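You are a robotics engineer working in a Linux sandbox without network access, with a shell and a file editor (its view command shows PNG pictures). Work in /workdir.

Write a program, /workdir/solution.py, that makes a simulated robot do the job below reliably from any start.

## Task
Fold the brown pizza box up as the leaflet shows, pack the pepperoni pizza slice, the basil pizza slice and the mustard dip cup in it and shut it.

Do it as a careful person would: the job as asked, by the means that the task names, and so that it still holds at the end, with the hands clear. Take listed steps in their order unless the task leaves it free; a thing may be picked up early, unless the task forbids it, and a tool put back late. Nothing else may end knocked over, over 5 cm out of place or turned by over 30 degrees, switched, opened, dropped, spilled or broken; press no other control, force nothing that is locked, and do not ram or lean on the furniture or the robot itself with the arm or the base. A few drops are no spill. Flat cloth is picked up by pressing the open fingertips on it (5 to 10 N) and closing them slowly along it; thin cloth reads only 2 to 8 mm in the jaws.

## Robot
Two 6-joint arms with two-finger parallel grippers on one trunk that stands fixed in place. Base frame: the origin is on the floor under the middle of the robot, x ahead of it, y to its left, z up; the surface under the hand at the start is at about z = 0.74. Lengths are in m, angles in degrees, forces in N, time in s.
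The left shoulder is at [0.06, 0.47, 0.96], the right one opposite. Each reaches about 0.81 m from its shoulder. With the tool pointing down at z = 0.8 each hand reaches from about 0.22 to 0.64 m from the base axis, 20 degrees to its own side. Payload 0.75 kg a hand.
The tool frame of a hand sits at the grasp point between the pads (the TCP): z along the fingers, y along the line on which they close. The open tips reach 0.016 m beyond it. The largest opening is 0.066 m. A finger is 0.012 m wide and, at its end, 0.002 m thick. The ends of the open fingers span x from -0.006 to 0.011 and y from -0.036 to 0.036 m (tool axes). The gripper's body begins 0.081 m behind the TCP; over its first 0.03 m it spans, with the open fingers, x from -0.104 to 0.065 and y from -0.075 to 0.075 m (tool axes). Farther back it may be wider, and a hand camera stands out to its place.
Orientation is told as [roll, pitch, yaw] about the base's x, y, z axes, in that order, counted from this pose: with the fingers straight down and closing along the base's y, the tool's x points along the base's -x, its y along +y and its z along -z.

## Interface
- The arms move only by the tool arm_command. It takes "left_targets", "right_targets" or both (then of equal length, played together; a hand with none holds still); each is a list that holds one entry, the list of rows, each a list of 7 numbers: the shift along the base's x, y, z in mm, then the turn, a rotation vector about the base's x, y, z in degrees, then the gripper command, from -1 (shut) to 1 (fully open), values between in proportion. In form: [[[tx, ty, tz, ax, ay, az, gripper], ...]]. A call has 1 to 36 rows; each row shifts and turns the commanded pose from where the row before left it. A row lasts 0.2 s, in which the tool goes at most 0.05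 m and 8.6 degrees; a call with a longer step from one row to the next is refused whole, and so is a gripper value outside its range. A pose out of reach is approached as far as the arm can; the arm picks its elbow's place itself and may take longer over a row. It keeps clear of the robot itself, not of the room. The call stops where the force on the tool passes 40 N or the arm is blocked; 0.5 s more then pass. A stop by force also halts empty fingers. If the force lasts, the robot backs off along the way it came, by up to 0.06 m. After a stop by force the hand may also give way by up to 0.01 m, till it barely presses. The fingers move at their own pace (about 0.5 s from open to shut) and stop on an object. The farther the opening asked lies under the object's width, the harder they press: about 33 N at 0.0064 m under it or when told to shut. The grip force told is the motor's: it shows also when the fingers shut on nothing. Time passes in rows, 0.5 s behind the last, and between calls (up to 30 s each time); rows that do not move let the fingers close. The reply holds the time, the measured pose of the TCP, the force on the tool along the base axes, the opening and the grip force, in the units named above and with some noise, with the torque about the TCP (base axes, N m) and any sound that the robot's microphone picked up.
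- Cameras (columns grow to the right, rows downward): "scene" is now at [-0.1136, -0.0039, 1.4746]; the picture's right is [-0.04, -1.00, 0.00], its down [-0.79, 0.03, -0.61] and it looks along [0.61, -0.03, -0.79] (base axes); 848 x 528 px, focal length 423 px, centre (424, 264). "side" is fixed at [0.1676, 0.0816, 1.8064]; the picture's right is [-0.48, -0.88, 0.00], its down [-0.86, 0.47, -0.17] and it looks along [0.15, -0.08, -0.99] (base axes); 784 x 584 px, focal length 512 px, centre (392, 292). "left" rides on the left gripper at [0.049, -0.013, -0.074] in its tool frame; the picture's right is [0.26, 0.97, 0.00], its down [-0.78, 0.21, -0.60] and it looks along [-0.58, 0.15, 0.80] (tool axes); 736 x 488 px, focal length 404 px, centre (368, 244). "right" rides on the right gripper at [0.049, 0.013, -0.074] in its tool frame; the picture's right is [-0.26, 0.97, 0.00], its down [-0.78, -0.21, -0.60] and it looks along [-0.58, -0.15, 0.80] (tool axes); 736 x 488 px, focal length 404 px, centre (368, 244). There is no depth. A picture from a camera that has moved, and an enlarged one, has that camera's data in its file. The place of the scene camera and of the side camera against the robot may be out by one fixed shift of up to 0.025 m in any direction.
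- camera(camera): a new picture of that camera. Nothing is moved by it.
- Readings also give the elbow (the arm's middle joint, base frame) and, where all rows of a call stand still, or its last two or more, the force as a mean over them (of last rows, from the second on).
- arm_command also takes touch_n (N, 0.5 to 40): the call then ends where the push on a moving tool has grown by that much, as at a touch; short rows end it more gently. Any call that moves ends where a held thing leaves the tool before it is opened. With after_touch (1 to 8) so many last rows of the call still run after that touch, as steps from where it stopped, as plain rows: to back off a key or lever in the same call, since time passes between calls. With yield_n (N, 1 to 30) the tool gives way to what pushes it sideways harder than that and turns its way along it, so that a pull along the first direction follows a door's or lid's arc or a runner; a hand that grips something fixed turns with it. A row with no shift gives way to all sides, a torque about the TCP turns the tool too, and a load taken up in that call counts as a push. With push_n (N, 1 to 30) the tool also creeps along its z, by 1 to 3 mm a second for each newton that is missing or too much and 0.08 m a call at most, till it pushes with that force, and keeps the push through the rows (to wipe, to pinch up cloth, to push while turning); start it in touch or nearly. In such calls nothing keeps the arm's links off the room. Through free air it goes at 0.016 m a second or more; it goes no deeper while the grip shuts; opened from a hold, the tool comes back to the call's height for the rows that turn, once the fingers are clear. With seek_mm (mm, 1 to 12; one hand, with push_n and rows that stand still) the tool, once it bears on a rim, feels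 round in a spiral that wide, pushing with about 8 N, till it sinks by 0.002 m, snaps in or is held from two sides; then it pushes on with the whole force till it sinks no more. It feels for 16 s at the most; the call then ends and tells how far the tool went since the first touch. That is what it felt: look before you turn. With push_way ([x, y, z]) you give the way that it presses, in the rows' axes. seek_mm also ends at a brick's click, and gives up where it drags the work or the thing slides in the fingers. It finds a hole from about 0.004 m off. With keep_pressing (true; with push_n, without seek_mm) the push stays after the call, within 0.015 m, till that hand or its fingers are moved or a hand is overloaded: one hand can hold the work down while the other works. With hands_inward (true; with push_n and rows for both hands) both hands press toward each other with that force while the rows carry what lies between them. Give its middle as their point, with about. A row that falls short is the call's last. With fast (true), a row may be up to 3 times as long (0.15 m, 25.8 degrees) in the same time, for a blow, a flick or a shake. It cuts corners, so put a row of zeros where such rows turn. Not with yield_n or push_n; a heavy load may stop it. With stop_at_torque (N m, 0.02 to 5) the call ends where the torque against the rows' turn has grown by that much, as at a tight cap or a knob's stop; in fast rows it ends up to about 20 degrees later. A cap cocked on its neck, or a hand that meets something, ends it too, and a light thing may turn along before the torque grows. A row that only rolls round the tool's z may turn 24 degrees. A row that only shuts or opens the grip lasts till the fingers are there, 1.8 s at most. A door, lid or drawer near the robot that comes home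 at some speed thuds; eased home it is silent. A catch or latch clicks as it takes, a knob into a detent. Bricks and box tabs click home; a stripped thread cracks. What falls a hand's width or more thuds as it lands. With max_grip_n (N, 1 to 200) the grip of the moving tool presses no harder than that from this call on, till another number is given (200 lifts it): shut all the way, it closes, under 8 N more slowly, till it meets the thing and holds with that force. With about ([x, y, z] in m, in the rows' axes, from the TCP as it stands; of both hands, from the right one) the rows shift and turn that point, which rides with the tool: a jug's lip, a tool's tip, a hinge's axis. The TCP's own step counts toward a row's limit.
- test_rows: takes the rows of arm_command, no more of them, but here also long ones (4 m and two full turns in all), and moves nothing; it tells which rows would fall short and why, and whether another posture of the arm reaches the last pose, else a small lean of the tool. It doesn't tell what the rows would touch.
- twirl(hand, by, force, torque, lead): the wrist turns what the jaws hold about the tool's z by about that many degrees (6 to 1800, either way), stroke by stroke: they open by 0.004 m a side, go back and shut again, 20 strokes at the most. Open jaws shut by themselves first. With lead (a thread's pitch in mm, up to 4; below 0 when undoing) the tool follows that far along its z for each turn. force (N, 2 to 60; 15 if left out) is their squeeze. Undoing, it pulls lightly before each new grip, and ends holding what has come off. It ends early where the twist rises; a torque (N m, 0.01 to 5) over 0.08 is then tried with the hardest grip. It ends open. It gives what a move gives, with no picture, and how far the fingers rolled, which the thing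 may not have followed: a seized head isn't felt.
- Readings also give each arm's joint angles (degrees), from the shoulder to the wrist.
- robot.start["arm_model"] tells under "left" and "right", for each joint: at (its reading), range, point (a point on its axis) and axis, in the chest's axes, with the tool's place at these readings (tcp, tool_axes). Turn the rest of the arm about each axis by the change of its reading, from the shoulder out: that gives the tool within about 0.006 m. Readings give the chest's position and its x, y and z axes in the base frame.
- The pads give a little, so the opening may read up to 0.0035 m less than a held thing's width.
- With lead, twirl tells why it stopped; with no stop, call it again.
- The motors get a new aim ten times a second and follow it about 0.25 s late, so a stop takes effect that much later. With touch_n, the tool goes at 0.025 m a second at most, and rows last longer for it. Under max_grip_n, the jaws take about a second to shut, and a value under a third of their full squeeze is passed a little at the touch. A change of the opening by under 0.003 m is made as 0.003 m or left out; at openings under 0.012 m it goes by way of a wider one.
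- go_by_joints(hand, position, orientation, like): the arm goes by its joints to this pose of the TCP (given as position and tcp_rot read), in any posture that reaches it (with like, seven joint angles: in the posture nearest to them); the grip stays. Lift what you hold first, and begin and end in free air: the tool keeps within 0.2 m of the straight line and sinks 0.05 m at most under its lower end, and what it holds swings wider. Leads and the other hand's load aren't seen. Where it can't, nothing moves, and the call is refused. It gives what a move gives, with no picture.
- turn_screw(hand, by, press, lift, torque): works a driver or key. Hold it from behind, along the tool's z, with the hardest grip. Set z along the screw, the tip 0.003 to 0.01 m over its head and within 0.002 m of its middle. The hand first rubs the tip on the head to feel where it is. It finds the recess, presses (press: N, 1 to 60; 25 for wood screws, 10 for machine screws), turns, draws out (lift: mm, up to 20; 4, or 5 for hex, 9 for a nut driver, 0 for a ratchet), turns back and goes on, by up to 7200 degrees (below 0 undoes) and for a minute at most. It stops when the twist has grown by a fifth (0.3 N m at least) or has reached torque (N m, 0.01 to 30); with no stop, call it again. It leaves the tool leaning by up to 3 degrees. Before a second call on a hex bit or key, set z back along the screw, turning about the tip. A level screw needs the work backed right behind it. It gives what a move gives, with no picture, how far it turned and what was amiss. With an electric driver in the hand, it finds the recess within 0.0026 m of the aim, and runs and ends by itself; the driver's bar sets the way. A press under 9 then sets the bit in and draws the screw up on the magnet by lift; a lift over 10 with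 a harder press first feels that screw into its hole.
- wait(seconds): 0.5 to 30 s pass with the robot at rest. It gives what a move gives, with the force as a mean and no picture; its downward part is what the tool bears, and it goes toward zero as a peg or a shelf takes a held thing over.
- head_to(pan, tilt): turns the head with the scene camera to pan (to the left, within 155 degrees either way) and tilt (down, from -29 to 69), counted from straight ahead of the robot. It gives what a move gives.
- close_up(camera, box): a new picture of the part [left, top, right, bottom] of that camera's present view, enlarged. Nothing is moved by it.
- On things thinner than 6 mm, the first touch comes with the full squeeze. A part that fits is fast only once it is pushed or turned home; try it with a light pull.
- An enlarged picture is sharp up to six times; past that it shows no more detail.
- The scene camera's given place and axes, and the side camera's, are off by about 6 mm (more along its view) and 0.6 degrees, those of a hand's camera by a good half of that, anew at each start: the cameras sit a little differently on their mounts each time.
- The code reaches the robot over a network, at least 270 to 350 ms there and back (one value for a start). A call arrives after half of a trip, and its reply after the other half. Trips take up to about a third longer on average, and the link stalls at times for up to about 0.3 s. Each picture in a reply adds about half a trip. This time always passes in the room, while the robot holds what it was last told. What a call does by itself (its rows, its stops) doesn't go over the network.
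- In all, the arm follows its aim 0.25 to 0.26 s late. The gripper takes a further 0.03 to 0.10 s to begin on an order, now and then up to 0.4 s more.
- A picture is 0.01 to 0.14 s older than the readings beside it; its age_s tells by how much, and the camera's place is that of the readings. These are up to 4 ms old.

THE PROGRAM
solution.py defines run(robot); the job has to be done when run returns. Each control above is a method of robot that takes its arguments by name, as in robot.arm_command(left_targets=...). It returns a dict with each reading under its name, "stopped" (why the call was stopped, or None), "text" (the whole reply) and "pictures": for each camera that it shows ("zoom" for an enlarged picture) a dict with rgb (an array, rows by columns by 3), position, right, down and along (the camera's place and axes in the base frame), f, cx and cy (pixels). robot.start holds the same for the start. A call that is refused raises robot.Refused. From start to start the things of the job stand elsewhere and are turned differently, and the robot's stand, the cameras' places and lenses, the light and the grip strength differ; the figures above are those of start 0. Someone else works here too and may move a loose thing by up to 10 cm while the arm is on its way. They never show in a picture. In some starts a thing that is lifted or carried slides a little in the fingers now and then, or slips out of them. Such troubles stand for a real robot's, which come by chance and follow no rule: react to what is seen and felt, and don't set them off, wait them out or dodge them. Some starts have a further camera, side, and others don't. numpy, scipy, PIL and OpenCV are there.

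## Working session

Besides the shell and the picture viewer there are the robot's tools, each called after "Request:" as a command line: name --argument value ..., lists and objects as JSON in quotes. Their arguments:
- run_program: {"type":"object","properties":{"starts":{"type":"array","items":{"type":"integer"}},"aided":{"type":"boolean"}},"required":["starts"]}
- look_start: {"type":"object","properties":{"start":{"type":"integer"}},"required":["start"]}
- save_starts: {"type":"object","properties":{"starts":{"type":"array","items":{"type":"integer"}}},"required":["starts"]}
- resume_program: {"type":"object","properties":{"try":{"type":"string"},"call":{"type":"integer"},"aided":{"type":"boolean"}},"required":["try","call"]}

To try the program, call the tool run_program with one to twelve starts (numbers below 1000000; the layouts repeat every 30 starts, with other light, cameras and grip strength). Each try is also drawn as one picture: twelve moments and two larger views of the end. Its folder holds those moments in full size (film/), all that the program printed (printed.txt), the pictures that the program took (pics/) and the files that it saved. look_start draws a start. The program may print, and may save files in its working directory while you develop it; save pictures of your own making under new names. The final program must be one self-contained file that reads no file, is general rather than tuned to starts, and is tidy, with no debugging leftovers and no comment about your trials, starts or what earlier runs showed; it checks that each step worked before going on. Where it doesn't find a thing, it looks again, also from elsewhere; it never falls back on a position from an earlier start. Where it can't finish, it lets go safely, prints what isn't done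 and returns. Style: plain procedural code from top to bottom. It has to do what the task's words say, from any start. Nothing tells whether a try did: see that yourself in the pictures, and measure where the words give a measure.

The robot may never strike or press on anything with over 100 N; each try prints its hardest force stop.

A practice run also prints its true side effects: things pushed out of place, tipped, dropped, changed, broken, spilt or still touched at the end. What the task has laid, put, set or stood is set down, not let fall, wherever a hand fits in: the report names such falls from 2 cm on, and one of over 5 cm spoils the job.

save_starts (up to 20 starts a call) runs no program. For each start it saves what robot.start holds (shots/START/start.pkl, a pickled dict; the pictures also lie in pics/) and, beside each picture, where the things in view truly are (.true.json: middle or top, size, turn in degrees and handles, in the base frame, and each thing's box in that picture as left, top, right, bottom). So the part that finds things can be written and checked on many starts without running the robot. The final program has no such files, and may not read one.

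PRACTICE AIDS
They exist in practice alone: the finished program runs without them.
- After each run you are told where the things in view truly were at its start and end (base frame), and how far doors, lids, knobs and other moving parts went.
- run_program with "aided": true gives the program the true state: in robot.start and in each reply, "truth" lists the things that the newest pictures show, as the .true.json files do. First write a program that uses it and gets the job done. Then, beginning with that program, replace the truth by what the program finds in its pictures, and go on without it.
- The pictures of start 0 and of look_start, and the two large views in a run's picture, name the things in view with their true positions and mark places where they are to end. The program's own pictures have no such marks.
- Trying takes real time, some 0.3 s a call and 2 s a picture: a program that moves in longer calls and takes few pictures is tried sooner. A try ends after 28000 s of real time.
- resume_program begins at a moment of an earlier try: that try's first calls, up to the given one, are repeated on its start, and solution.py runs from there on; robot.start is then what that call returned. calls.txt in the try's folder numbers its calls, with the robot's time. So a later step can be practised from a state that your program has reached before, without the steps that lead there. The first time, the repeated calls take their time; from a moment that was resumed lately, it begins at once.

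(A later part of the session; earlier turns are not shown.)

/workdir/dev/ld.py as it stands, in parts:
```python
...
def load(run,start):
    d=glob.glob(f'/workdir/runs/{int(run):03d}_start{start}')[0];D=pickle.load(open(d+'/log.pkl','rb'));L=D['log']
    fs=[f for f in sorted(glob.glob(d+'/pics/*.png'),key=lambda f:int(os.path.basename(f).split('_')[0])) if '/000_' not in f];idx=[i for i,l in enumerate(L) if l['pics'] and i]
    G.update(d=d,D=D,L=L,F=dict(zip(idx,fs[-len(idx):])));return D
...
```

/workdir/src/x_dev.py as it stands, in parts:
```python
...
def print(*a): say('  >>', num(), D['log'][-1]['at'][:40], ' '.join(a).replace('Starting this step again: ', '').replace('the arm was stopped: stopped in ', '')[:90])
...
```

```bash
cd /workdir; ./o | cut -c1-150 | grep -v "^[014-7] .* ok "
```

```text
== 063_start1
2 near side wall ok #113 254s (403 42 -1) err(-0 1) -0.2 | seen ns=88 nfe=-23 nbe=-22 | true rbe=-21 rfe=-21 rs=86
3 far side wall ok #152 373s (346 102 1) err(-0 0) -0.0 | seen fs=87 ffe=-16 fbe=-16 | true lbe=-16 lfe=-16 ls=85
   TXT #255 fold_front:1165 heard: click, click
8 fold and lock the  ok #262 675s (372 20 -0) err(-1 1) -0.3 | seen fw=90 wt=90 iw=90 | true rfe=90 rs=90 wt=90 fw=89 iw=89 lfe=90 ls=90
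9 raise the back wal ok #286 754s (374 20 -0) err(-0 1) 0.0 | seen bw=41 l=20 | true l=19 bw=42 lbe=86
10 far wing of the li ok #300 799s (374 18 -0) err(-0 1) -0.1 | seen bw=44 l=10 fw=87 | true l=15 lf=-11 llw=87
11 near wing of the l ok #314 845s (374 18 0) err(-1 0) 0.4 | seen l=12 nw=93 | true rlw=88 lf=-9
12 flap of the lid ok #328 890s (373 18 -0) err(-0 1) -0.1 | seen bw=31 l=19 f=73 | true l=18 bw=32 lf=72
13 pack the slices an ok #387 993s (373 18 -0) err(-0 1) -0.1 | seen | true 
14 shut the box FAIL #402 1054s (373 18 0) err(-0 0) 0.4 | seen bw=90 l=83 f=90 | true l=93 rbe=90 bw=89 lf=86 lbe=90
14 shut the box ok #417 1110s (376 23 1) err(-0 0) 0.6 | seen l=88 | true 
END #417 1110.3
== 063_start13
2 near side wall ok #118 245s (429 34 1) err(-1 -0) -0.7 | seen ns=88 nfe=-22 nbe=-21 | true rfe=-19 rs=85 rbe=-19
3 far side wall ok #151 341s (345 100 4) err(0 -0) -0.6 | seen fs=88 ffe=-24 fbe=-24 | true lfe=-24 ls=87 lbe=-24
   TXT #258 fold_front:1165 heard: click, click
8 fold and lock the  ok #265 655s (375 20 -0) err(-0 1) -0.3 | seen fw=90 wt=90 iw=90 | true iw=92 wt=88 rfe=90 fw=89 lfe=90 rs=89 ls=89
9 raise the back wal ok #289 733s (375 21 0) err(-0 0) 0.3 | seen bw=40 l=19 | true bw=41 l=18
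10 far wing of the li ok #303 776s (374 21 0) err(0 0) 0.0 | seen bw=44 l=14 fw=88 | true lf=-10 llw=87
11 near wing of the l ok #317 821s (374 21 0) err(-0 -0) 0.3 | seen l=11 nw=93 | true rlw=87 l=14
12 flap of the lid ok #331 865s (373 22 -0) err(0 1) -0.1 | seen bw=29 l=19 f=72 | true bw=31 l=18 lf=72
  >> #377 scene_view:512<look_round:670<find_item: the dip cup has moved.
13 pack the slices an ok #399 979s (373 22 -0) err(0 1) -0.1 | seen | true 
14 shut the box ok #414 1038s (373 22 0) err(-0 -1) 0.2 | seen bw=90 l=87 f=90 | true rbe=90 bw=90 l=93 lf=88 lbe=90
END #414 1038.2
== 063_start18
2 near side wall ok #156 330s (435 41 -3) err(-1 1) -0.1 | seen ns=88 nfe=-20 nbe=-19 | true rbe=-17 rfe=-17 rs=85
3 far side wall ok #207 467s (340 104 3) err(-2 -1) 0.1 | seen fs=88 ffe=-24 fbe=-24 | true lbe=-24 lfe=-24 ls=87
   TXT #317 fold_front:1165 heard: click, click
8 fold and lock the  ok #324 774s (369 21 0) err(-1 -0) -0.1 | seen fw=89 wt=90 iw=90 | true rfe=90 rs=89 wt=88 iw=91 fw=89 lfe=90 ls=90
9 raise the back wal ok #348 852s (369 21 0) err(-0 -0) -0.1 | seen bw=42 l=18 | true bw=42 l=19
10 far wing of the li ok #362 896s (368 20 0) err(-1 -1) -0.2 | seen bw=46 l=11 fw=87 | true lf=-11 llw=88
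11 near wing of the l ok #376 941s (368 20 0) err(-1 -1) 0.1 | seen bw=43 nw=100 | true rlw=88 l=14 lf=-8
12 flap of the lid ok #390 986s (367 20 0) err(-1 -0) -0.2 | seen bw=32 l=16 f=73 | true bw=32 l=16 lf=73
13 pack the slices an ok #449 1084s (367 20 0) err(-1 -0) -0.2 | seen | true 
14 shut the box ok #464 1144s (367 21 0) err(-0 -1) 0.0 | seen bw=90 l=88 f=90 | true rbe=90 bw=88 l=94 lbe=90 lf=86
END #464 1144.3
== 063_start3
2 near side wall ok #161 352s (433 -41 2) err(0 -1) 0.5 | seen ns=88 nfe=-25 nbe=-24 | true lbe=-22 ls=85 lfe=-22
3 far side wall ok #207 479s (339 -102 -3) err(1 -0) -0.1 | seen fs=88 ffe=-30 fbe=-30 | true rbe=-30 rfe=-30 rs=88
   TXT #307 fold_front:1165 heard: click, click
8 fold and lock the  ok #314 772s (372 -24 -1) err(-0 -0) 0.4 | seen fw=90 wt=90 iw=90 | true ls=89 lfe=90 fw=89 wt=90 iw=89 rfe=90 rs=90
9 raise the back wal ok #338 850s (375 -24 -1) err(0 -1) -0.0 | seen bw=41 l=20 | true l=19 bw=42 rbe=85
10 far wing of the li ok #358 908s (374 -16 -1) err(0 -0) 0.6 | seen bw=43 l=14 fw=87 | true rlw=86 lf=-9 bw=40
11 near wing of the l ok #372 953s (374 -16 -1) err(-0 -0) 0.1 | seen l=12 nw=102 | true l=14 llw=87
12 flap of the lid ok #386 996s (375 -14 -1) err(1 -0) 0.6 | seen bw=30 l=18 f=73 | true l=17 lf=73 bw=31 rbe=84
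13 pack the slices an ok #445 1093s (375 -14 -1) err(1 -0) 0.6 | seen | true 
14 shut the box ok #460 1153s (375 -15 -1) err(0 0) 0.2 | seen bw=90 l=90 f=90 | true l=92 lf=88 lbe=90 bw=90 rbe=90
END #460 1152.7
== 063_start6
2 near side wall ok #148 336s (409 -40 3) err(0 1) -0.7 | seen ns=88 nfe=-25 nbe=-25 | true ls=87 lfe=-24 lbe=-24
3 far side wall ok #194 468s (343 -103 -2) err(-0 1) -0.8 | seen fs=88 ffe=-32 fbe=-32 | true rfe=-32 rbe=-32 rs=90
   TXT #292 fold_front:1165 heard: click, click
8 fold and lock the  ok #299 765s (371 -17 0) err(0 1) -0.2 | seen fw=90 wt=90 iw=90 | true ls=90 lfe=90 fw=89 wt=90 iw=89 rfe=90 rs=90
9 raise the back wal ok #323 844s (372 -17 0) err(1 1) -0.4 | seen bw=40 l=19 | true l=18 bw=41
10 far wing of the li ok #337 890s (371 -16 0) err(1 0) -0.4 | seen bw=44 l=12 fw=87 | true l=16 lf=-11 rlw=87
11 near wing of the l ok #351 937s (371 -16 -0) err(1 1) -0.7 | seen bw=42 nw=100 | true l=14 llw=87
12 flap of the lid ok #365 982s (372 -16 0) err(1 0) -0.5 | seen bw=29 l=19 f=74 | true l=17 lf=74 bw=30
13 pack the slices an ok #424 1087s (372 -16 0) err(1 0) -0.5 | seen | true 
14 shut the box ok #439 1149s (371 -18 -0) err(1 1) -0.8 | seen bw=90 l=87 f=90 | true l=93 lf=87 lbe=90 bw=90 rbe=90
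END #439 1148.9
== 063_start7
  >> #76 carry:753<pick_up:748<shift_item:779<try the basil slice is not in the fingers.
   TXT #77 let_go:928 heard: thud
Traceback (most recent call last):
  File "solution.py", line 1451, in run
    f0 = dict(S['folds']); ok = try_to(step, *arguments)
                                ~~~~~~^^^^^^^^^^^^^^^^^^
  File "solution.py", line 936, in try_to
    return step(*arguments)
  File "solution.py", line 1374, in make_room
    clear_away(name, work_area())
    ~~~~~~~~~~^^^^^^^^^^^^^^^^^^^
  File "solution.py", line 815, in clear_away
    centre = find_item(name)['centre']
             ~~~~~~~~~^^^^^^
  File "solution.py", line 691, in find_item
    raise LookupError(f'the {name} was not found')
LookupError: the basil slice was not found

END #88 157.4
```

```bash
cd /workdir; python3 - <<'E'
import pickle,numpy as np
D=pickle.load(open('runs/063_start7/log.pkl','rb'))
for i,l in enumerate(D['log']):
    if 68<=i<=80:
        r=l['r'];T={t['name']:t for t in r.get('truth',[])};b=T.get('basil pizza slice')
        print(i,l['at'][:34],r.get('left_position'),r.get('left_tcp_rot'),'g',r.get('left_grip_width'),r.get('left_grip_force'),b and (b['centre'],b['yaw']),(r.get('stopped') or '')[:40])
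print(D['log'][72]['S'] and D['log'][72]['S']['items'])
E
ls runs/063_start7/pics | tail -14
```

```text
68 scene_view:512<look_round:670<find None None g None None ([0.681, 0.48, 0.75], -128.0) 
69 scene_view:512<look_round:670<find None None g None None ([0.681, 0.48, 0.75], -128.0) 
70 scene_view:512<look_round:670<find None None g None None ([0.681, 0.48, 0.75], -128.0) 
71 pick_up:737<shift_item:779<try_to: [0.6768, 0.4783, 0.8399] [2.0, 13.2, -124.3] g 0.066 0.1 ([0.681, 0.48, 0.75], -128.0) 
72 scene_view:512<look_round:670<find None None g None None ([0.681, 0.48, 0.75], -128.0) 
73 pick_up:744<shift_item:779<try_to: [0.6768, 0.4773, 0.7917] [2.0, 13.0, -124.6] g 0.066 0.1 ([0.681, 0.48, 0.75], -128.0) 
74 pick_up:745<shift_item:779<try_to: [0.6777, 0.4759, 0.7612] [2.0, 13.3, -124.2] g 0.066 0.0 ([0.681, 0.48, 0.75], -128.0) 
75 pick_up:746<shift_item:779<try_to: [0.6743, 0.4748, 0.7565] [1.7, 12.4, -124.9] g 0.0423 14.4 ([0.681, 0.48, 0.75], -129.0) 
76 carry:753<pick_up:748<shift_item:7 [0.6749, 0.4757, 0.7912] [1.4, 12.4, -125.0] g 0.0399 5.1 ([0.681, 0.481, 0.784], -128.0) 
77 let_go:928<free_hands:946<try_to:9 [0.3437, 0.4966, 1.009] [-2.0, 0.3, 2.5] g 0.0655 0.2 ([0.586, 0.488, 0.75], -94.0) 
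78 scene_view:512<look_round:670<find None None g None None ([0.586, 0.488, 0.75], -94.0) 
79 scene_view:512<look_round:670<surv None None g None None ([0.586, 0.488, 0.75], -94.0) 
80 scene_view:512<look_round:670<surv None None g None None ([0.586, 0.488, 0.75], -94.0) 
{'basil slice': {'centre': array([680.34899902, 481.77490234, 740.        ]), 'heading': 52.76516342163086}, 'pepperoni slice': {'centre': array([420.13482666, 442.15771484, 740.        ]), 'heading': 73.21735382080078}, 'dip cup': {'centre': array([ 557., -398.,  740.]), 'heading': 0.0}}
101_zoom.json
101_zoom.png
103_zoom.json
103_zoom.png
104_zoom.json
104_zoom.png
105_zoom.json
105_zoom.png
106_zoom.json
106_zoom.png
107_zoom.json
107_zoom.png
108_zoom.json
108_zoom.png
```

```bash
cd /workdir && wc -l src/*.py && cat src/a_motion.py
```

```text
  307 src/a_motion.py
  178 src/b_vision.py
  134 src/c_setup.py
  217 src/d_items.py
  180 src/e_box.py
  260 src/f_fold.py
   83 src/g_pack.py
   47 src/h_run.py
   53 src/x_dev.py
 1459 total
"""Fold a pizza box from its flat blank, pack two slices and a dip cup in it, and shut it.

Lengths are in mm, angles in degrees, forces in N. Hand poses are given in the box frame: its
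origin is on the table under the middle of the box's floor, X points away from the robot, Y towards
the front wall and Z up. Where the lid lies to the robot's left this frame is a mirrored one, and
the two hands swap their roles.
"""
import cv2
import numpy as np
from scipy.ndimage import map_coordinates
from scipy.optimize import least_squares
from scipy.spatial.transform import Rotation

X, Y, Z = np.eye(3)
TABLE_Z = 740.0
HANDS = ('left', 'right')
SIGN = {'left': 1, 'right': -1}
JOINTS = [0, 1, 3, 4, 5, 6]
JOINT_FRICTION = np.array([0.08, 0.75, 0.48, 0.18, 0.27, 0.19])
JOINT_STIFFNESS = np.array([1100, 4200, 3800, 1000, 1400, 200])
OPEN = 66

S = {}


# ---------------------------------------------------------------- geometry

def sin(a):
    return np.sin(np.radians(a))


def cos(a):
    return np.cos(np.radians(a))


def angle(y, x):
    return np.degrees(np.arctan2(y, x))


def length(v):
    return np.linalg.norm(v)


def unit(v):
    return np.asarray(v, float) / length(v)


def turn(axis, a):
    k = np.array([[0, -axis[2], axis[1]], [axis[2], 0, -axis[0]], [-axis[1], axis[0], 0]])
    return np.eye(3) + sin(a) * k + (1 - cos(a)) * k @ k


def to_vector(rotation):
    return Rotation.from_matrix(rotation).as_rotvec(degrees=True)


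def to_matrix(vector):
    return Rotation.from_rotvec(vector, degrees=True).as_matrix()


def swung(start, towards, a):
    """The direction that lies a degrees from start towards a direction square to it."""
    return start * cos(a) + towards * sin(a)


def box_axes(yaw):
    return turn(Z, yaw) * [1, S['mirror'], 1]


def to_world(p):
    return S['origin'] + p @ box_axes(S['yaw']).T


def to_box(p):
    return (p - S['origin']) @ box_axes(S['yaw'])


# ---------------------------------------------------------------- arm model

def forward(hand, q):
    """TCP, tool axes, joint points and joint axes at the joint angles q."""
    zero, axes, points, tcp, tool = S[hand]['model']
    rotation, shift, places, ways = np.eye(3), np.zeros(3), [], []
    for axis, point, a in zip(axes, points, q - zero):
        places.append(rotation @ point + shift)
        ways.append(rotation @ axis)
        step = turn(axis, a)
        shift = shift + rotation @ (point - step @ point)
        rotation = rotation @ step
    return rotation @ tcp + shift, rotation @ tool, np.array(places), np.array(ways)


def inverse(hand, position, axes, q):
    """The joint angles near q for a tool pose, and by how much they miss it."""
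    q = np.array(q, float)
    for _ in range(30):
        tcp, tool, places, ways = forward(hand, q)
        error = np.r_[position - tcp, 3 * to_vector(axes @ tool.T)]
        if np.abs(error).max() < 0.02:
            break
        jacobian = np.r_[np.radians(np.cross(ways, tcp - places).T), 3 * ways.T]
        step = np.linalg.solve(jacobian.T @ jacobian + 0.02 * np.eye(6), jacobian.T @ error)
        q += step / max(1, np.abs(step).max() / 15)
    return q, np.abs(error).max()


def sag(hand, q):
    """How far each soft joint gives under the arm's own weight."""
    tcp, _, places, ways = forward(hand, q)
    links = np.array([places[2] - places[1], places[4] - places[2], tcp - places[4]])
    give = np.array([[0, 0, 0], [4.12, 0.39, 1.31], [0, 1.54, 0.51], [0, 0, 4.3], [0, 0, 0.86], [0, 0, 0]])
    return (np.cross(give @ links / 1000, -Z) * ways).sum(1)


def read_pose(hand):
    reply = S['reply']
    axes = Rotation.from_euler('xyz', reply[hand + '_tcp_rot'], degrees=True).as_matrix()
    return np.array(reply[hand + '_position']) * 1000, axes * [-1, 1, -1]


def read_joints(hand):
    return inverse(hand, *read_pose(hand), np.array(S['reply'][hand + '_joint angles'])[JOINTS])[0]


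def read_gap(hand):
    return S['reply'][hand + '_grip_width'] * 1000


def true_pose(hand, q):
    """Where the tool really is when the joints read q."""
    errors = S[hand]['errors']
    tcp, tool = forward(hand, q + errors[:6])[:2]
    return tcp + errors[6:9], tool


def true_joints(hand, position, axes, q):
    errors = S[hand]['errors']
    q, miss = inverse(hand, position - errors[6:9], axes, q + errors[:6])
    return q - errors[:6], miss


def tip_offset(finger, gap):
    """The end of finger +1 or -1, or with 0 the point between them, in the tool frame."""
    return np.array([2.5, finger * (gap / 2 + 1), 16])


def tip(hand):
    """The measured place of the working fingertip in the box frame."""
    tcp, tool = true_pose(hand, read_joints(hand))
    return to_box(tcp + tool @ tip_offset(S[hand]['finger'], read_gap(hand)))


# ---------------------------------------------------------------- motion

def command_pose(hand):
    """The command at which the soft arm comes to its planned joints and presses with its planned force."""
    arm = S[hand]
    tcp, tool, places, ways = forward(hand, arm['q'])
    load = np.cross(ways, tcp + tool @ tip_offset(arm['finger'], arm['gap']) - places) @ arm['force']
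    return forward(hand, arm['q'] - sag(hand, arm['q']) + arm['slack'] + load / JOINT_STIFFNESS)[:2]


def resync(hand):
    """Plan on from where an unloaded hand has really got to."""
    S[hand].update(q=read_joints(hand), force=np.zeros(3))
    S[hand]['command'] = command_pose(hand)


def connect(robot):
    S.clear()
    S.update(robot=robot, reply=robot.start, origin=TABLE_Z * Z, yaw=0.0, mirror=1, holder=None,
             load=None, locked=False, casts={}, clicks=0, folds=dict.fromkeys(PANELS, 0.0))
    chest = np.array([0, 0, 960.0])
    for hand in HANDS:
        m = robot.start['arm_model'][hand]
        model = (np.array(m['at'])[JOINTS], [unit(m['axis'][j]) for j in JOINTS],
                 np.array(m['point'])[JOINTS] * 1000 + chest, np.array(m['tcp']) * 1000 + chest,
                 to_matrix(to_vector(np.array(m['tool_axes']).T)))
        S[hand] = dict(model=model, errors=np.zeros(15), gap=OPEN, finger=0, slack=np.zeros(6))
        resync(hand)


def pose(p, along, across, **more):
    """A waypoint: a fingertip's place, the way the fingers point and the line on which they close.

    More keys: finger (the one meant; 0 for their middle), gap, force (what the tip presses with),
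    rows (the least number of rows) and pace (mm a row). A waypoint without a place may have shift.
    """
    z = unit(along)
    y = unit(across - z * (z @ across))
    return dict(p=np.array(p, float), axes=np.c_[np.cross(y, z), y, z], **more)


def base_pose(p, along, across, **more):
    """Like pose, but with the place and the directions given in the base frame."""
    axes = box_axes(S['yaw'])
    return pose(to_box(np.array(p, float)), along @ axes, across @ axes * S['mirror'], **more)


def leaning(x, y):
    """The fingers' direction when the hand's body leans by these angles towards X and Y."""
    return unit([-sin(x) / cos(x), -sin(y) / cos(y), -1])


def placed(waypoint, p, **more):
    return dict(waypoint, p=np.array(p, float), **more)


def shifted(waypoint, shift, **more):
    return dict(waypoint, p=waypoint['p'] + shift, **more)


def aim(hand, waypoint):
    """A waypoint's tip, tool axes and finger in the base frame, and the joint angles for it."""
    place = to_world(waypoint['p'])
    axes = box_axes(S['yaw']) @ waypoint['axes'] * [1, S['mirror'], 1]
    finger = waypoint.get('finger', 0) * S['mirror']
    tcp = place - axes @ tip_offset(finger, waypoint.get('gap', S[hand]['gap']))
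    bearing = angle(470 - SIGN[hand] * tcp[1], tcp[0] - 60)
    q, miss = true_joints(hand, tcp, axes, np.array([bearing, 25, 85, 0, 70, bearing]))
    q[5] = (q[5] + 180) % 360 - 180
    return place, axes, finger, q, miss


def plan(hand, waypoints, pace, spin):
    """The commands and jaw gaps, one for each row, that take a hand through the waypoints."""
    arm, commands = S[hand], []
    for waypoint in waypoints:
        q0, gap0, force0 = arm['q'], arm['gap'], arm['force']
        gap = waypoint.get('gap', gap0)
        force = box_axes(S['yaw']) @ waypoint.get('force', np.zeros(3))
        tcp, axes0 = true_pose(hand, q0)
        if 'p' in waypoint:
            end, axes, arm['finger'], q1, _ = aim(hand, waypoint)
        else:
            shift = box_axes(S['yaw']) @ waypoint.get('shift', np.zeros(3))
            end, axes, q1 = tcp + axes0 @ tip_offset(arm['finger'], gap) + shift, axes0, q0
        start = tcp + axes0 @ tip_offset(arm['finger'], gap0)
        twist, wrist = to_vector(axes @ axes0.T), np.abs(q1 - q0)[3:].max()
        by_joints = wrist > 40
        count = max(waypoint.get('rows', 1), length(end - start) / waypoint.get('pace', pace),
                    max(length(twist), by_joints * wrist) / spin)
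        for t in np.linspace(0, 1, int(np.ceil(count)) + 1)[1:]:
            tool = to_matrix(twist * t) @ axes0
            if by_joints and t < 1:
                tool = true_pose(hand, q0 + (q1 - q0) * t)[1]
            arm['gap'], arm['force'] = gap0 + (gap - gap0) * t, force0 + (force - force0) * t
            tcp = start + (end - start) * t - tool @ tip_offset(arm['finger'], arm['gap'])
            q = true_joints(hand, tcp, tool, arm['q'])[0]
            arm['slack'] = np.clip(arm['slack'] + 20 * (q - arm['q']), -JOINT_FRICTION, JOINT_FRICTION)
            arm['q'] = q
            commands.append((*command_pose(hand), arm['gap']))
    return commands


def send(commands, first, options):
    """Send as many commands as one call takes. Returns the number of the command for each row."""
    rows, numbers = {hand: [] for hand in commands}, []
    for i in range(first, len(next(iter(commands.values())))):
        steps = {hand: np.r_[c[i][0] - S[hand]['command'][0], to_vector(c[i][1] @ S[hand]['command'][1].T)]
                 for hand, c in commands.items()}
        parts = 1 + int(max(max(length(s[:3]) / 49, length(s[3:]) / 8.5) for s in steps.values()))
        if len(numbers) + parts > 36:
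            break
        for hand, step in steps.items():
            rows[hand] += [[*(step / parts).tolist(), float(np.clip(commands[hand][i][2] / 33 - 1, -1, 1))]] * parts
            S[hand]['command'] = commands[hand][i][:2]
        numbers += [i] * parts
    S['reply'] = S['robot'].arm_command(**{hand + '_targets': [r] for hand, r in rows.items()}, **options)
    S['clicks'] += S['reply']['text'].count('click')
    return numbers


def move(paths, free=False, pace=35, spin=7, **options):
    """Move hands through their waypoints together. With free, they end in free air."""
    commands = {hand: plan(hand, [path] if isinstance(path, dict) else path, pace, spin)
                for hand, path in paths.items()}
    count, done = max(map(len, commands.values())), 0
    commands = {hand: c + c[-1:] * (count - len(c)) for hand, c in commands.items()}
    while done < count:
        numbers = send(commands, done, options)
        done, stopped = numbers[-1] + 1, S['reply']['stopped']
        if not stopped:
            continue
        for hand in HANDS:
            if hand not in commands and S[hand]['force'].any():
                commands[hand] = [(*S[hand]['command'], S[hand]['gap'])] * count
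        planned = {hand: dict(q=S[hand]['q'], force=S[hand]['force']) for hand in commands}
        for hand in HANDS:
            S[hand]['slack'] = np.zeros(6)
            resync(hand)
        if 'left the tool' not in stopped:
            for hand in HANDS:
                S[hand]['gap'] = read_gap(hand)
            raise RuntimeError('the arm was stopped: ' + stopped)
        for hand in commands:
            S[hand].update(planned[hand])
        done = numbers[int(stopped.split('row ')[1].split()[0].strip(':')) - 1]
    if free:
        for hand in paths:
            resync(hand)


def pause(seconds):
    S['reply'] = S['robot'].wait(seconds=seconds)
```

```bash
cd /workdir && cat src/g_pack.py src/h_run.py
```

```text
# ---------------------------------------------------------------- packing and shutting

PLACES = {SLICES[0]: np.array([34, 24, 3.0]), SLICES[1]: np.array([-34, 24, 3.0]), CUP: np.array([0, -58, 3.0])}


def unpacked():
    """The items that are not seen to lie on the floor of the box, about at their places."""
    locate()
    found = look_round(S['origin'], 150)
    S['items'].update(found)
    return [name for name in ITEMS
            if name not in found or np.abs(to_box(found[name]['centre']) - PLACES[name]).max() > 15]


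def pack(name):
    """Carry an item low to the front wall, lift it over and set it down in its place."""
    hand = S['front hand']
    bring(*HOME)
    inside = np.abs(to_box(find_item(name)['centre'])).max() < 100
    if not inside:
        fetch(name, work_area())
    heading, grip = pick_up(hand, name, to_world(PLACES[name]), [S['yaw'] + 90, S['yaw'] - 90], (0, 15), (0,))
    gate = PLACES[name] * [1, 0, 0] + 175 * Y
    if not inside:
        carry(hand, name, [grip_pose(name, to_world(gate), heading, grip, CARRY_HEIGHT)])
    confirm_place()
    over = grip_pose(name, to_world(PLACES[name]), heading, grip, CARRY_HEIGHT if inside else WALL_CLEARANCE - 3)
    carry(hand, name, [over] if inside else [grip_pose(name, to_world(gate), heading, grip, WALL_CLEARANCE), over])
    set_down(hand, name, to_world(PLACES[name]), heading, grip, 59)
    let_go()


def pack_items():
    """Pack the items in their order, till all are seen in their places."""
    for _ in range(8):
        missing = unpacked()
        if not missing:
            return True
        try_to(pack, missing[0])


def shut():
    """Bring the lid over with one hand, and tuck its flap in and press it home with the other."""
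    front, rear = S['front hand'], S['lid hand']
    bring(*HOME)
    anchor = pose([0, 103, 30], leaning(0, 42), Y, finger=-1, gap=4)
    move({front: [shifted(anchor, 25 * Y + 90 * Z), shifted(anchor, 15 * Y)]}, free=True)
    confirm_place('back wall', 'lid')
    move({front: [shifted(anchor, 15 * Y), dict(anchor, pace=5)]}, free=True)
    wall, lid = lid_angles()

    def behind(wall, lid, distance, clear=0, force=0, **more):
        normal = rising(wall + lid + 90)
        return pose(on_lid(wall, lid, distance) - (clear + 2) * normal, leaning(0, -np.interp(wall + lid, [110, 150], [50, 34])),
                    Y, finger=1, force=force * normal, **more)

    def on_top(lid, distance, lean=33, clear=0, force=(0, 0), **more):
        normal = rising(180 + lid)
        return pose(on_lid(90, lid, distance) - (clear + 2) * normal, swung(normal, -rising(90 + lid), lean), Y,
                    finger=-1, gap=44, force=np.array([0, *force]), **more)

    stages = [(wall + 12, lid + 4, 165), (wall + 26, lid + 7, 140), (72, 26, 100), (82, 28, 70)] if wall + lid < 70 else []
    distance = 175 if stages else np.interp(wall + lid, [70, 125], [140, 55])
    stages += [stage for stage in ((90, 33, 55, 0, 1), (90, 45, 50, 0, 2)) if 90 + stage[1] > wall + lid]
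    start = behind(wall, lid, distance, 28, gap=OPEN)
    move({rear: [shifted(start, 60 * (Z - Y)), shifted(start, -20 * Y), start]}, free=True)
    move({rear: [behind(wall, lid, distance - 3, 8), *[behind(*stage) for stage in stages], behind(90, 55, 48, 0, 2.5, rows=3),
                 behind(90, 63, 48, 0, 3, rows=3), behind(90, 63, 48, 0, 3, gap=52, rows=3)]}, pace=12)
    move({front: [shifted(anchor, 30 * Y), shifted(anchor, 45 * Y + 130 * Z), on_top(63, 166, clear=45)]}, free=True)
    move({front: [on_top(63, 166, clear=5), on_top(68, 166), on_top(75, 166, force=(0, -1))]}, pace=10)
    move({front: [on_top(*stage, force=force, rows=4) for *stage, force in (
        (75, 155, (-2, -1)), (75, 146, (-4, -1)), (78, 146, (-4, -1)), (81, 146, (-4, -1.5)),
        (82, 153, 20, (-1, -2)), (84, 156, 5, (0, -2)), (90, 156, -5, (0, -2)), (92, 156, -8, (0, -4)))]})
    pause(12)
    move({rear: [dict(rows=2), dict(shift=10 * Z - 15 * Y, pace=5), dict(shift=80 * Z - 60 * Y)]}, free=True)
    move({front: [dict(rows=2), dict(shift=20 * Z, pace=4)]}, free=True)
    let_go()
    pause(5)
    S['folds'].update({'back wall': 90, 'lid': 90, 'flap': 90})
    locate('lid')
    return S['folds']['lid'] > 86


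# ---------------------------------------------------------------- the job

def look_about():
    calibrate()
    find_table()
    survey()
    return True


def make_room():
    """Lay the blank square before the robot, and the items on the front hand's side of it."""
    bring(*station('near'))
    for name in ITEMS:
        if find_item(name)['centre'][1] * S['mirror'] > 0:
            clear_away(name, work_area())
    for name in ITEMS:
        fetch(name, work_area())
    return True


STEPS = [
    ('find the blank and the items', look_about),
    ('make room for the folding', make_room),
    *[(f'fold the {side} side wall', fold_side, side) for side in ('near', 'far')],
    *[(f'fold the {side} {end} ear', fold_ear, side, end) for end in ('front', 'back') for side in ('far', 'near')],
    ('fold and lock the front wall', fold_front),
    ('raise the back wall', fold_back),
    *[(f'fold the {side} wing of the lid', fold_wing, side) for side in ('far', 'near')],
    ('fold the flap of the lid', fold_flap),
    ('pack the slices and the cup', pack_items),
    ('shut the box', shut),
]


def run(robot):
    connect(robot)
    for number, (_, step, *arguments) in enumerate(STEPS):
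        try:
            if not any(try_to(step, *arguments) for _ in range(5)):
                raise LookupError('a step failed every time')
        except LookupError as trouble:
            free_hands()
            print(f'Giving up, as {trouble}. Not done:', '; '.join(name for name, *_ in STEPS[number:]))
            return
    print('The box is folded, packed and shut.')
```

```bash
cd /workdir && cat src/b_vision.py src/c_setup.py
```

```text
# ---------------------------------------------------------------- the card

def card_panels():
    """For each panel of the flat blank: its parent, hinge point, outward direction and outline."""
    def whole(*half):
        return [*half, *[(-x, y) for x, y in half[::-1]]]

    panels = {
        'floor': (None, (0, 0), X, whole((94, -99), (94, 99))),
        'front wall': ('floor', (0, 99), Y, whole((95.3, 99), (95.3, 147))),
        'wall top': ('front wall', (0, 147), Y, whole((91, 147), (91, 153.7))),
        'inner wall': ('wall top', (0, 153.7), Y,
                       whole((91, 153.7), (88.5, 199.7), (69, 199.7), (67, 203), (37, 203), (35, 199.7))),
        'back wall': ('floor', (0, -99), -Y, whole((94, -147), (94, -99))),
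        'lid': ('back wall', (0, -147), -Y, whole((90, -335), (90, -147))),
        'flap': ('lid', (0, -335), -Y, whole((73, -374.5), (84.5, -335))),
    }
    for name, s in (('near', -1), ('far', 1)):
        for part, parent, hinge, out, corners in (
                ('side', 'floor', (94, 0), s * X, [(94, -96), (142, -96), (142, 96), (94, 96)]),
                ('front ear', name + ' side', (0, 95.5), Y,
                 [(97.3, 96), (140, 96), (140, 135.5), (130, 155.5), (97.3, 155.5)]),
                ('back ear', name + ' side', (0, -95.5), -Y,
                 [(97.3, -151), (130, -151), (140, -131.5), (140, -96), (97.3, -96)]),
                ('wing', 'lid', (89.5, 0), s * X, [(90, -328), (129, -313), (129, -197), (120, -180),
                                                   (110, -167), (103, -160), (96, -155.5), (90, -154)])):
            panels[f'{name} {part}'] = (parent, (s * hinge[0], hinge[1]), out, [(s * x, y) for x, y in corners[::s]])
    return panels


def edge_points(corners):
    """Points round a panel's outline on both its faces, and their outward normals."""
    corners = np.c_[corners, np.zeros(len(corners))]
    points, normals = [], []
    for a, b in zip(corners, np.roll(corners, -1, 0)):
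        count = int(length(b - a) / 6) + 1
        points += [a + (b - a) * t for t in np.arange(count) / count]
        normals += [np.zeros(3)] + [np.cross(unit(b - a), Z)] * (count - 1)
    return np.array([points, points + 3 * Z]), np.array(normals)


PANELS = card_panels()
EDGES = {name: edge_points(panel[3]) for name, panel in PANELS.items()}


def folded(folds):
    """Each panel's rotation and shift in the box frame at these fold angles."""
    frames = {None: (np.eye(3), np.zeros(3))}
    for name, (parent, hinge, out, _) in PANELS.items():
        rotation, shift = frames[parent]
        fold, hinge = turn(np.array([out[1], -out[0], 0]), folds.get(name, 0)), np.array([*hinge, 1.5])
        frames[name] = rotation @ fold, shift + rotation @ (hinge - fold @ hinge)
    return frames


def card_points(folds, outward=0):
    """Each panel's edge points in the box frame, moved outward by so much."""
    frames = folded(folds)
    return [(points + outward * normals) @ frames[name][0].T + frames[name][1]
            for name, (points, normals) in EDGES.items()]


# ---------------------------------------------------------------- pictures

def colour_cast(warmth):
    """The warmth half-way between the two peaks that card and table make in a picture."""
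    counts, edges = np.histogram(warmth, 100, (-0.5, 0.5))
    counts = np.convolve(counts, np.hanning(7), 'same')
    return edges[17 + np.argmax(counts[:-33] * counts[33:])]


def picture(camera, reply):
    """The reply's picture with its camera's pose and its warmth: card is warm, the table cold."""
    shot = next(iter(reply['pictures'].values()))
    rgb = cv2.GaussianBlur(shot['rgb'].astype(np.float32), (0, 0), 0.9)
    warmth = (rgb[..., 0] - rgb[..., 2]) / (rgb[..., 0] + rgb[..., 2] + 10)
    cast = S['casts'].setdefault(camera, colour_cast(warmth))
    return dict(rgb=rgb, warmth=warmth - cast, at=np.array(shot['position']) * 1000, f=shot['f'],
                centre=np.array([shot['cx'], shot['cy']]) - 0.5,
                axes=to_matrix(to_vector(np.array([shot['right'], shot['down'], shot['along']]).T)))


def project(view, points):
    d = (points - view['at']) @ view['axes']
    return view['f'] * d[..., :2] / np.maximum(d[..., 2:], 20) + view['centre']


def sample(image, pixels):
    return map_coordinates(image, [pixels[..., 1], pixels[..., 0]], order=1)


def silhouette(outlines, shape):
    mask = np.zeros(shape, np.uint8)
    for pixels in outlines:
        cv2.fillConvexPoly(mask, cv2.convexHull(np.round(pixels.reshape(-1, 2) * 8).astype(np.int32)), 1, shift=3)
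    return mask


def match_outline(view, place, folds, reach):
    """Pair the card's predicted silhouette with card-to-table edges within reach pixels of it."""
    outlines = [project(view, place(points)) for points in card_points(folds)]
    pixels = np.concatenate(outlines, 1)
    outside = project(view, place(np.concatenate(card_points(folds, 1), 1))) - pixels
    along = np.concatenate([np.roll(o, -1, 1) - o for o in outlines], 1)[0]
    normals = along[:, ::-1] * [1, -1] / (1e-9 + np.linalg.norm(along, axis=1))[:, None]
    outward = (normals * outside[0]).sum(1)
    normals *= np.sign(outward)[:, None]
    faces = (((pixels[1] - pixels[0]) * normals).sum(1) > 0).astype(int)
    pixels = pixels[faces, np.arange(len(faces))]
    mask = silhouette(outlines, view['warmth'].shape)
    usable = (outward != 0) & (sample(mask, pixels + 3 * normals) + sample(mask, pixels + 6 * normals) == 0)
    offsets = np.arange(-reach - 4, reach + 4.1, 0.5)
    profile = sample(view['warmth'], pixels[:, None] + offsets[:, None] * normals[:, None])
    drop = (profile[:, 6:-10] - profile[:, 10:-6]) * (profile[:, :-16] > WARM) * (profile[:, 16:] < COLD)
    weight = np.maximum(drop - 0.7 * drop.max(1, keepdims=True), 0) + 1e-12
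    weight *= np.abs(np.arange(drop.shape[1]) - drop.argmax(1)[:, None]) < 5
    targets = pixels + normals * (weight @ offsets[8:-8] / weight.sum(1))[:, None]
    found = np.flatnonzero(usable & (drop.max(1) > 0.05))
    return (faces[found], found), targets[found], normals[found]


def fit_card(view, doubt, hinges=(), reaches=(16, 10, 6, 4, 3)):
    """Fit the card's model to its outline in a view.

    The unknowns are a shift and a turn of the box frame and a change of each named fold; doubt is
    how large each may be. Returns them, their information matrix and how many edge points agree.
    """
    def model(x):
        axes = to_matrix(x[3:6]) @ box_axes(S['yaw'])
        folds = dict(S['folds'], **{name: S['folds'][name] + a for name, a in zip(hinges, x[6:])})
        return lambda points: S['origin'] + x[:3] + points @ axes.T, folds

    def misses(x):
        place, folds = model(x)
        return ((project(view, place(np.concatenate(card_points(folds), 1)[chosen])) - targets) * normals).sum(1)

    x, prior = np.zeros(len(doubt)), np.diag(1 / np.square(doubt))
    for reach in reaches:
        chosen, targets, normals = match_outline(view, *model(x), reach)
        miss = misses(x)
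        jacobian = np.array([(misses(x + 0.01 * e) - miss) / 0.01 for e in np.eye(len(x))]).T
        for _ in range(4):
            weighted = jacobian.T / (reach ** 2 / 16 + miss ** 2)
            information = weighted @ jacobian + prior
            step = -np.linalg.solve(information, weighted @ miss + prior @ x)
            x, miss = x + step, miss + jacobian @ step
    return x, information, int((np.abs(miss) < 1.5).sum())


MAP_CELL = 4
MAP_X, MAP_Y = np.meshgrid(np.arange(100, 860, MAP_CELL), np.arange(-700, 700, MAP_CELL), indexing='ij')
WARM, COLD = 0.08, -0.1


def table_map(view, height=0):
    """The view's warmth as seen from above."""
    points = np.dstack([MAP_X, MAP_Y, np.full(MAP_X.shape, TABLE_Z + height)])
    return sample(view['warmth'], project(view, points))


def search_card(view, yaws):
    """Search the whole table for the card's silhouette. Returns the best score, origin and yaw."""
    warmth = table_map(view)
    evidence = (warmth > WARM).astype(np.float32) - (warmth < COLD)
    panels, results = card_points(S['folds']), []
    for yaw in yaws:
        outlines = []
        for points in panels:
            rays = S['origin'] + points @ box_axes(yaw).T - view['at']
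            shadow = view['at'] + rays * (TABLE_Z - view['at'][2]) / rays[..., 2:]
            outlines.append((shadow - S['origin'])[..., 1::-1] / MAP_CELL + 130)
        scores = cv2.filter2D(evidence, -1, silhouette(outlines, (261, 261)).astype(np.float32),
                              borderType=cv2.BORDER_CONSTANT)
        best = np.unravel_index(scores.argmax(), scores.shape)
        results.append((scores[best], np.array([MAP_X[best], MAP_Y[best], TABLE_Z]), yaw))
    return max(results, key=lambda result: result[0])


# ---------------------------------------------------------------- finding the blank, calibrating on it

# Left hand's viewpoints (the right's are mirrored): x, y, height, lean towards x and y, roll.
VIEWPOINTS = [(350, 290, 210, -30, 45, 120), (350, 170, 130, 30, 45, 0), (380, 130, 130, 30, 15, -30),
              (290, 330, 210, -30, 30, -60), (320, 250, 130, -30, -15, -60), (410, 170, 170, -30, -15, -180),
              (440, 210, 90, 30, 45, -150), (320, 330, 90, 30, 45, -90), (400, 170, 150, 0, 20, -45)]
# Doubt about an arm's joint zeros, its base's place, and its camera's place and tilt on the hand.
ARM_DOUBT = np.array([1, 1, 1, 2.5, 2.5, 2.5] + [2.5] * 6 + [0.3] * 3)
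FIXED = 1e-3


def parked(hand):
    return base_pose([340, 500 * SIGN[hand], 990], -Z, Y, gap=OPEN)


def park(*hands):
    move({hand: parked(hand) for hand in hands}, free=True, pace=45)


def scene_view(points=None):
    """A picture from the head: all of it, or enlarged round these points of the base frame."""
    if points is None:
        view = picture('scene', S['robot'].camera(camera='scene'))
    else:
        pixels, size = project(S['scene'], points), np.array(S['scene']['warmth'].shape[::-1])
        box = np.r_[np.clip(pixels.min(0) - 12, 0, size - 30), np.clip(pixels.max(0) + 12, 30, size)]
        view = picture('scene', S['robot'].close_up(camera='scene', box=[int(b) for b in box]))
    if 'scene' in S:
        view.update(at=S['scene']['at'], axes=S['scene']['axes'])
    return view


def card_view():
    return scene_view(to_world(np.concatenate(card_points(S['folds']), 1)[0]))


def align_head():
    """Correct the head camera's pose so that the flat blank shows where it is known to lie."""
    view = card_view()
    x, _, count = fit_card(view, [40] * 3 + [1, 1, 3], reaches=(60, 40, 25, 15, 8, 5, 4, 3))
    back = to_matrix(x[3:]).T
    S['scene'].update(at=S['origin'] + back @ (view['at'] - S['origin'] - x[:3]), axes=back @ view['axes'])
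    return count > 130


def find_blank():
    """Find the flat blank, and which way round it lies, from the head."""
    for tilt in (55, 50, 62):
        S['reply'] = S['robot'].head_to(pan=0, tilt=tilt)
        S.pop('scene', None)
        S['scene'] = scene_view()
        results = []
        for S['mirror'] in (1, -1):
            results.append((*search_card(S['scene'], range(-60, 61, 2)), S['mirror']))
        _, S['origin'], S['yaw'], S['mirror'] = max(results, key=lambda result: result[0])
        if align_head():
            S['front hand'], S['lid hand'] = HANDS[::S['mirror']]
            return
    raise LookupError('the flat box was not found')


def true_camera(hand, q, at, axes, errors):
    """Where a hand's camera really is, given its read pose and the arm's errors."""
    tcp, tool = forward(hand, q)[:2]
    real_tcp, real_tool = forward(hand, q + errors[:6])[:2]
    return (real_tcp + errors[6:9] + real_tool @ ((at - tcp) @ tool + errors[9:12]),
            real_tool @ to_matrix(errors[12:]) @ tool.T @ axes)


def sight_blank(hand):
    """The blank's pose in the frame of a hand's camera, and how well that is known."""
    view, q = picture(hand, S['robot'].camera(camera=hand)), read_joints(hand)
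    at, axes = true_camera(hand, q, view['at'], view['axes'], S[hand]['errors'])
    x, information, count = fit_card(dict(view, at=at, axes=axes), [25] * 3 + [5] * 3,
                                     reaches=(60, 40, 25, 15, 8, 5, 4, 3))
    spread = np.linalg.inv(information) + np.diag([0.4] * 3 + [0.08] * 3) ** 2
    return dict(hand=hand, q=q, at=view['at'], axes=view['axes'], assumed=axes, count=count,
                origin=(S['origin'] + x[:3] - at) @ axes, turn=axes.T @ to_matrix(x[3:]) @ turn(Z, S['yaw']),
                weight=np.linalg.inv(np.linalg.cholesky(spread)))


def fit_arms(sightings):
    """Fit both arms' errors and the blank's pose to the sightings. Returns each one's misfit."""
    def misses(x):
        errors, parts = dict(left=x[:15], right=x[15:30]), []
        for s in sightings:
            at, axes = true_camera(s['hand'], s['q'], s['at'], s['axes'], errors[s['hand']])
            shift = s['assumed'] @ ((np.r_[x[30:32], TABLE_Z] - at) @ axes - s['origin'])
            twist = s['assumed'] @ to_vector(axes.T @ turn(Z, x[32]) @ s['turn'].T)
            parts.append(s['weight'] @ np.r_[shift, twist])
        return np.r_[np.ravel(parts), x[:30] / np.tile(ARM_DOUBT, 2)]

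    start = np.r_[S['left']['errors'], S['right']['errors'], S['origin'][:2], S['yaw']]
    fit = least_squares(misses, start, loss='soft_l1', f_scale=2.5, max_nfev=15, ftol=1e-4)
    S['origin'], S['yaw'] = np.r_[fit.x[30:32], TABLE_Z], fit.x[32]
    S['left']['errors'], S['right']['errors'] = fit.x[:15], fit.x[15:30]
    return np.linalg.norm(fit.fun[:-30].reshape(-1, 6), axis=1)


def calibrate():
    """Measure the arms' and the cameras' errors, with the flat blank as the target."""
    for _ in range(3):
        park(*HANDS)
        find_blank()
        seen_at = S['origin'], S['yaw']
        dx, dy = np.clip(to_world(-86 * Y)[:2] - [410, 0], [-30, -50], [30, 50])
        sightings = []
        for number, (x, y, height, lean_x, lean_y, roll) in enumerate(VIEWPOINTS):
            move({hand: [base_pose([x + dx, s * y + dy, TABLE_Z + height], leaning(lean_x, s * lean_y),
                                   turn(Z, s * roll) @ Y), dict(rows=2)] for hand, s in SIGN.items()},
                 free=True, pace=45, spin=8.4)
            sightings += [sighting for sighting in map(sight_blank, HANDS) if sighting['count'] > 30]
            if number in (0, 1, 3):
                fit_arms(sightings)
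        sound = (fit_arms(sightings) < 6).sum() >= 14
        park(*HANDS)
        measured_at, (S['origin'], S['yaw']) = (S['origin'], S['yaw']), seen_at
        x, _, count = fit_card(card_view(), [15, 15, FIXED, FIXED, FIXED, 4])
        S['origin'], S['yaw'] = measured_at
        if sound and count > 130 and length(x) < 1.5 and align_head():
            return
        for hand in HANDS:
            S[hand]['errors'] = np.zeros(15)
    raise LookupError('the cameras could not be calibrated on the flat box')


def find_table():
    """The x of the table's near edge, or of the nearest part that the head sees, and the y of its two ends."""
    table = table_map(scene_view()) < COLD
    S['table edge'] = MAP_X[np.argmax(table[:, np.abs(MAP_Y[0]) < 600].mean(1) > 0.4), 0]
    across = table[(MAP_X[:, 0] > S['table edge']) & (MAP_X[:, 0] < 560)].mean(0) > 0.6
    S['table ends'] = MAP_Y[0, across][[0, -1]]
```

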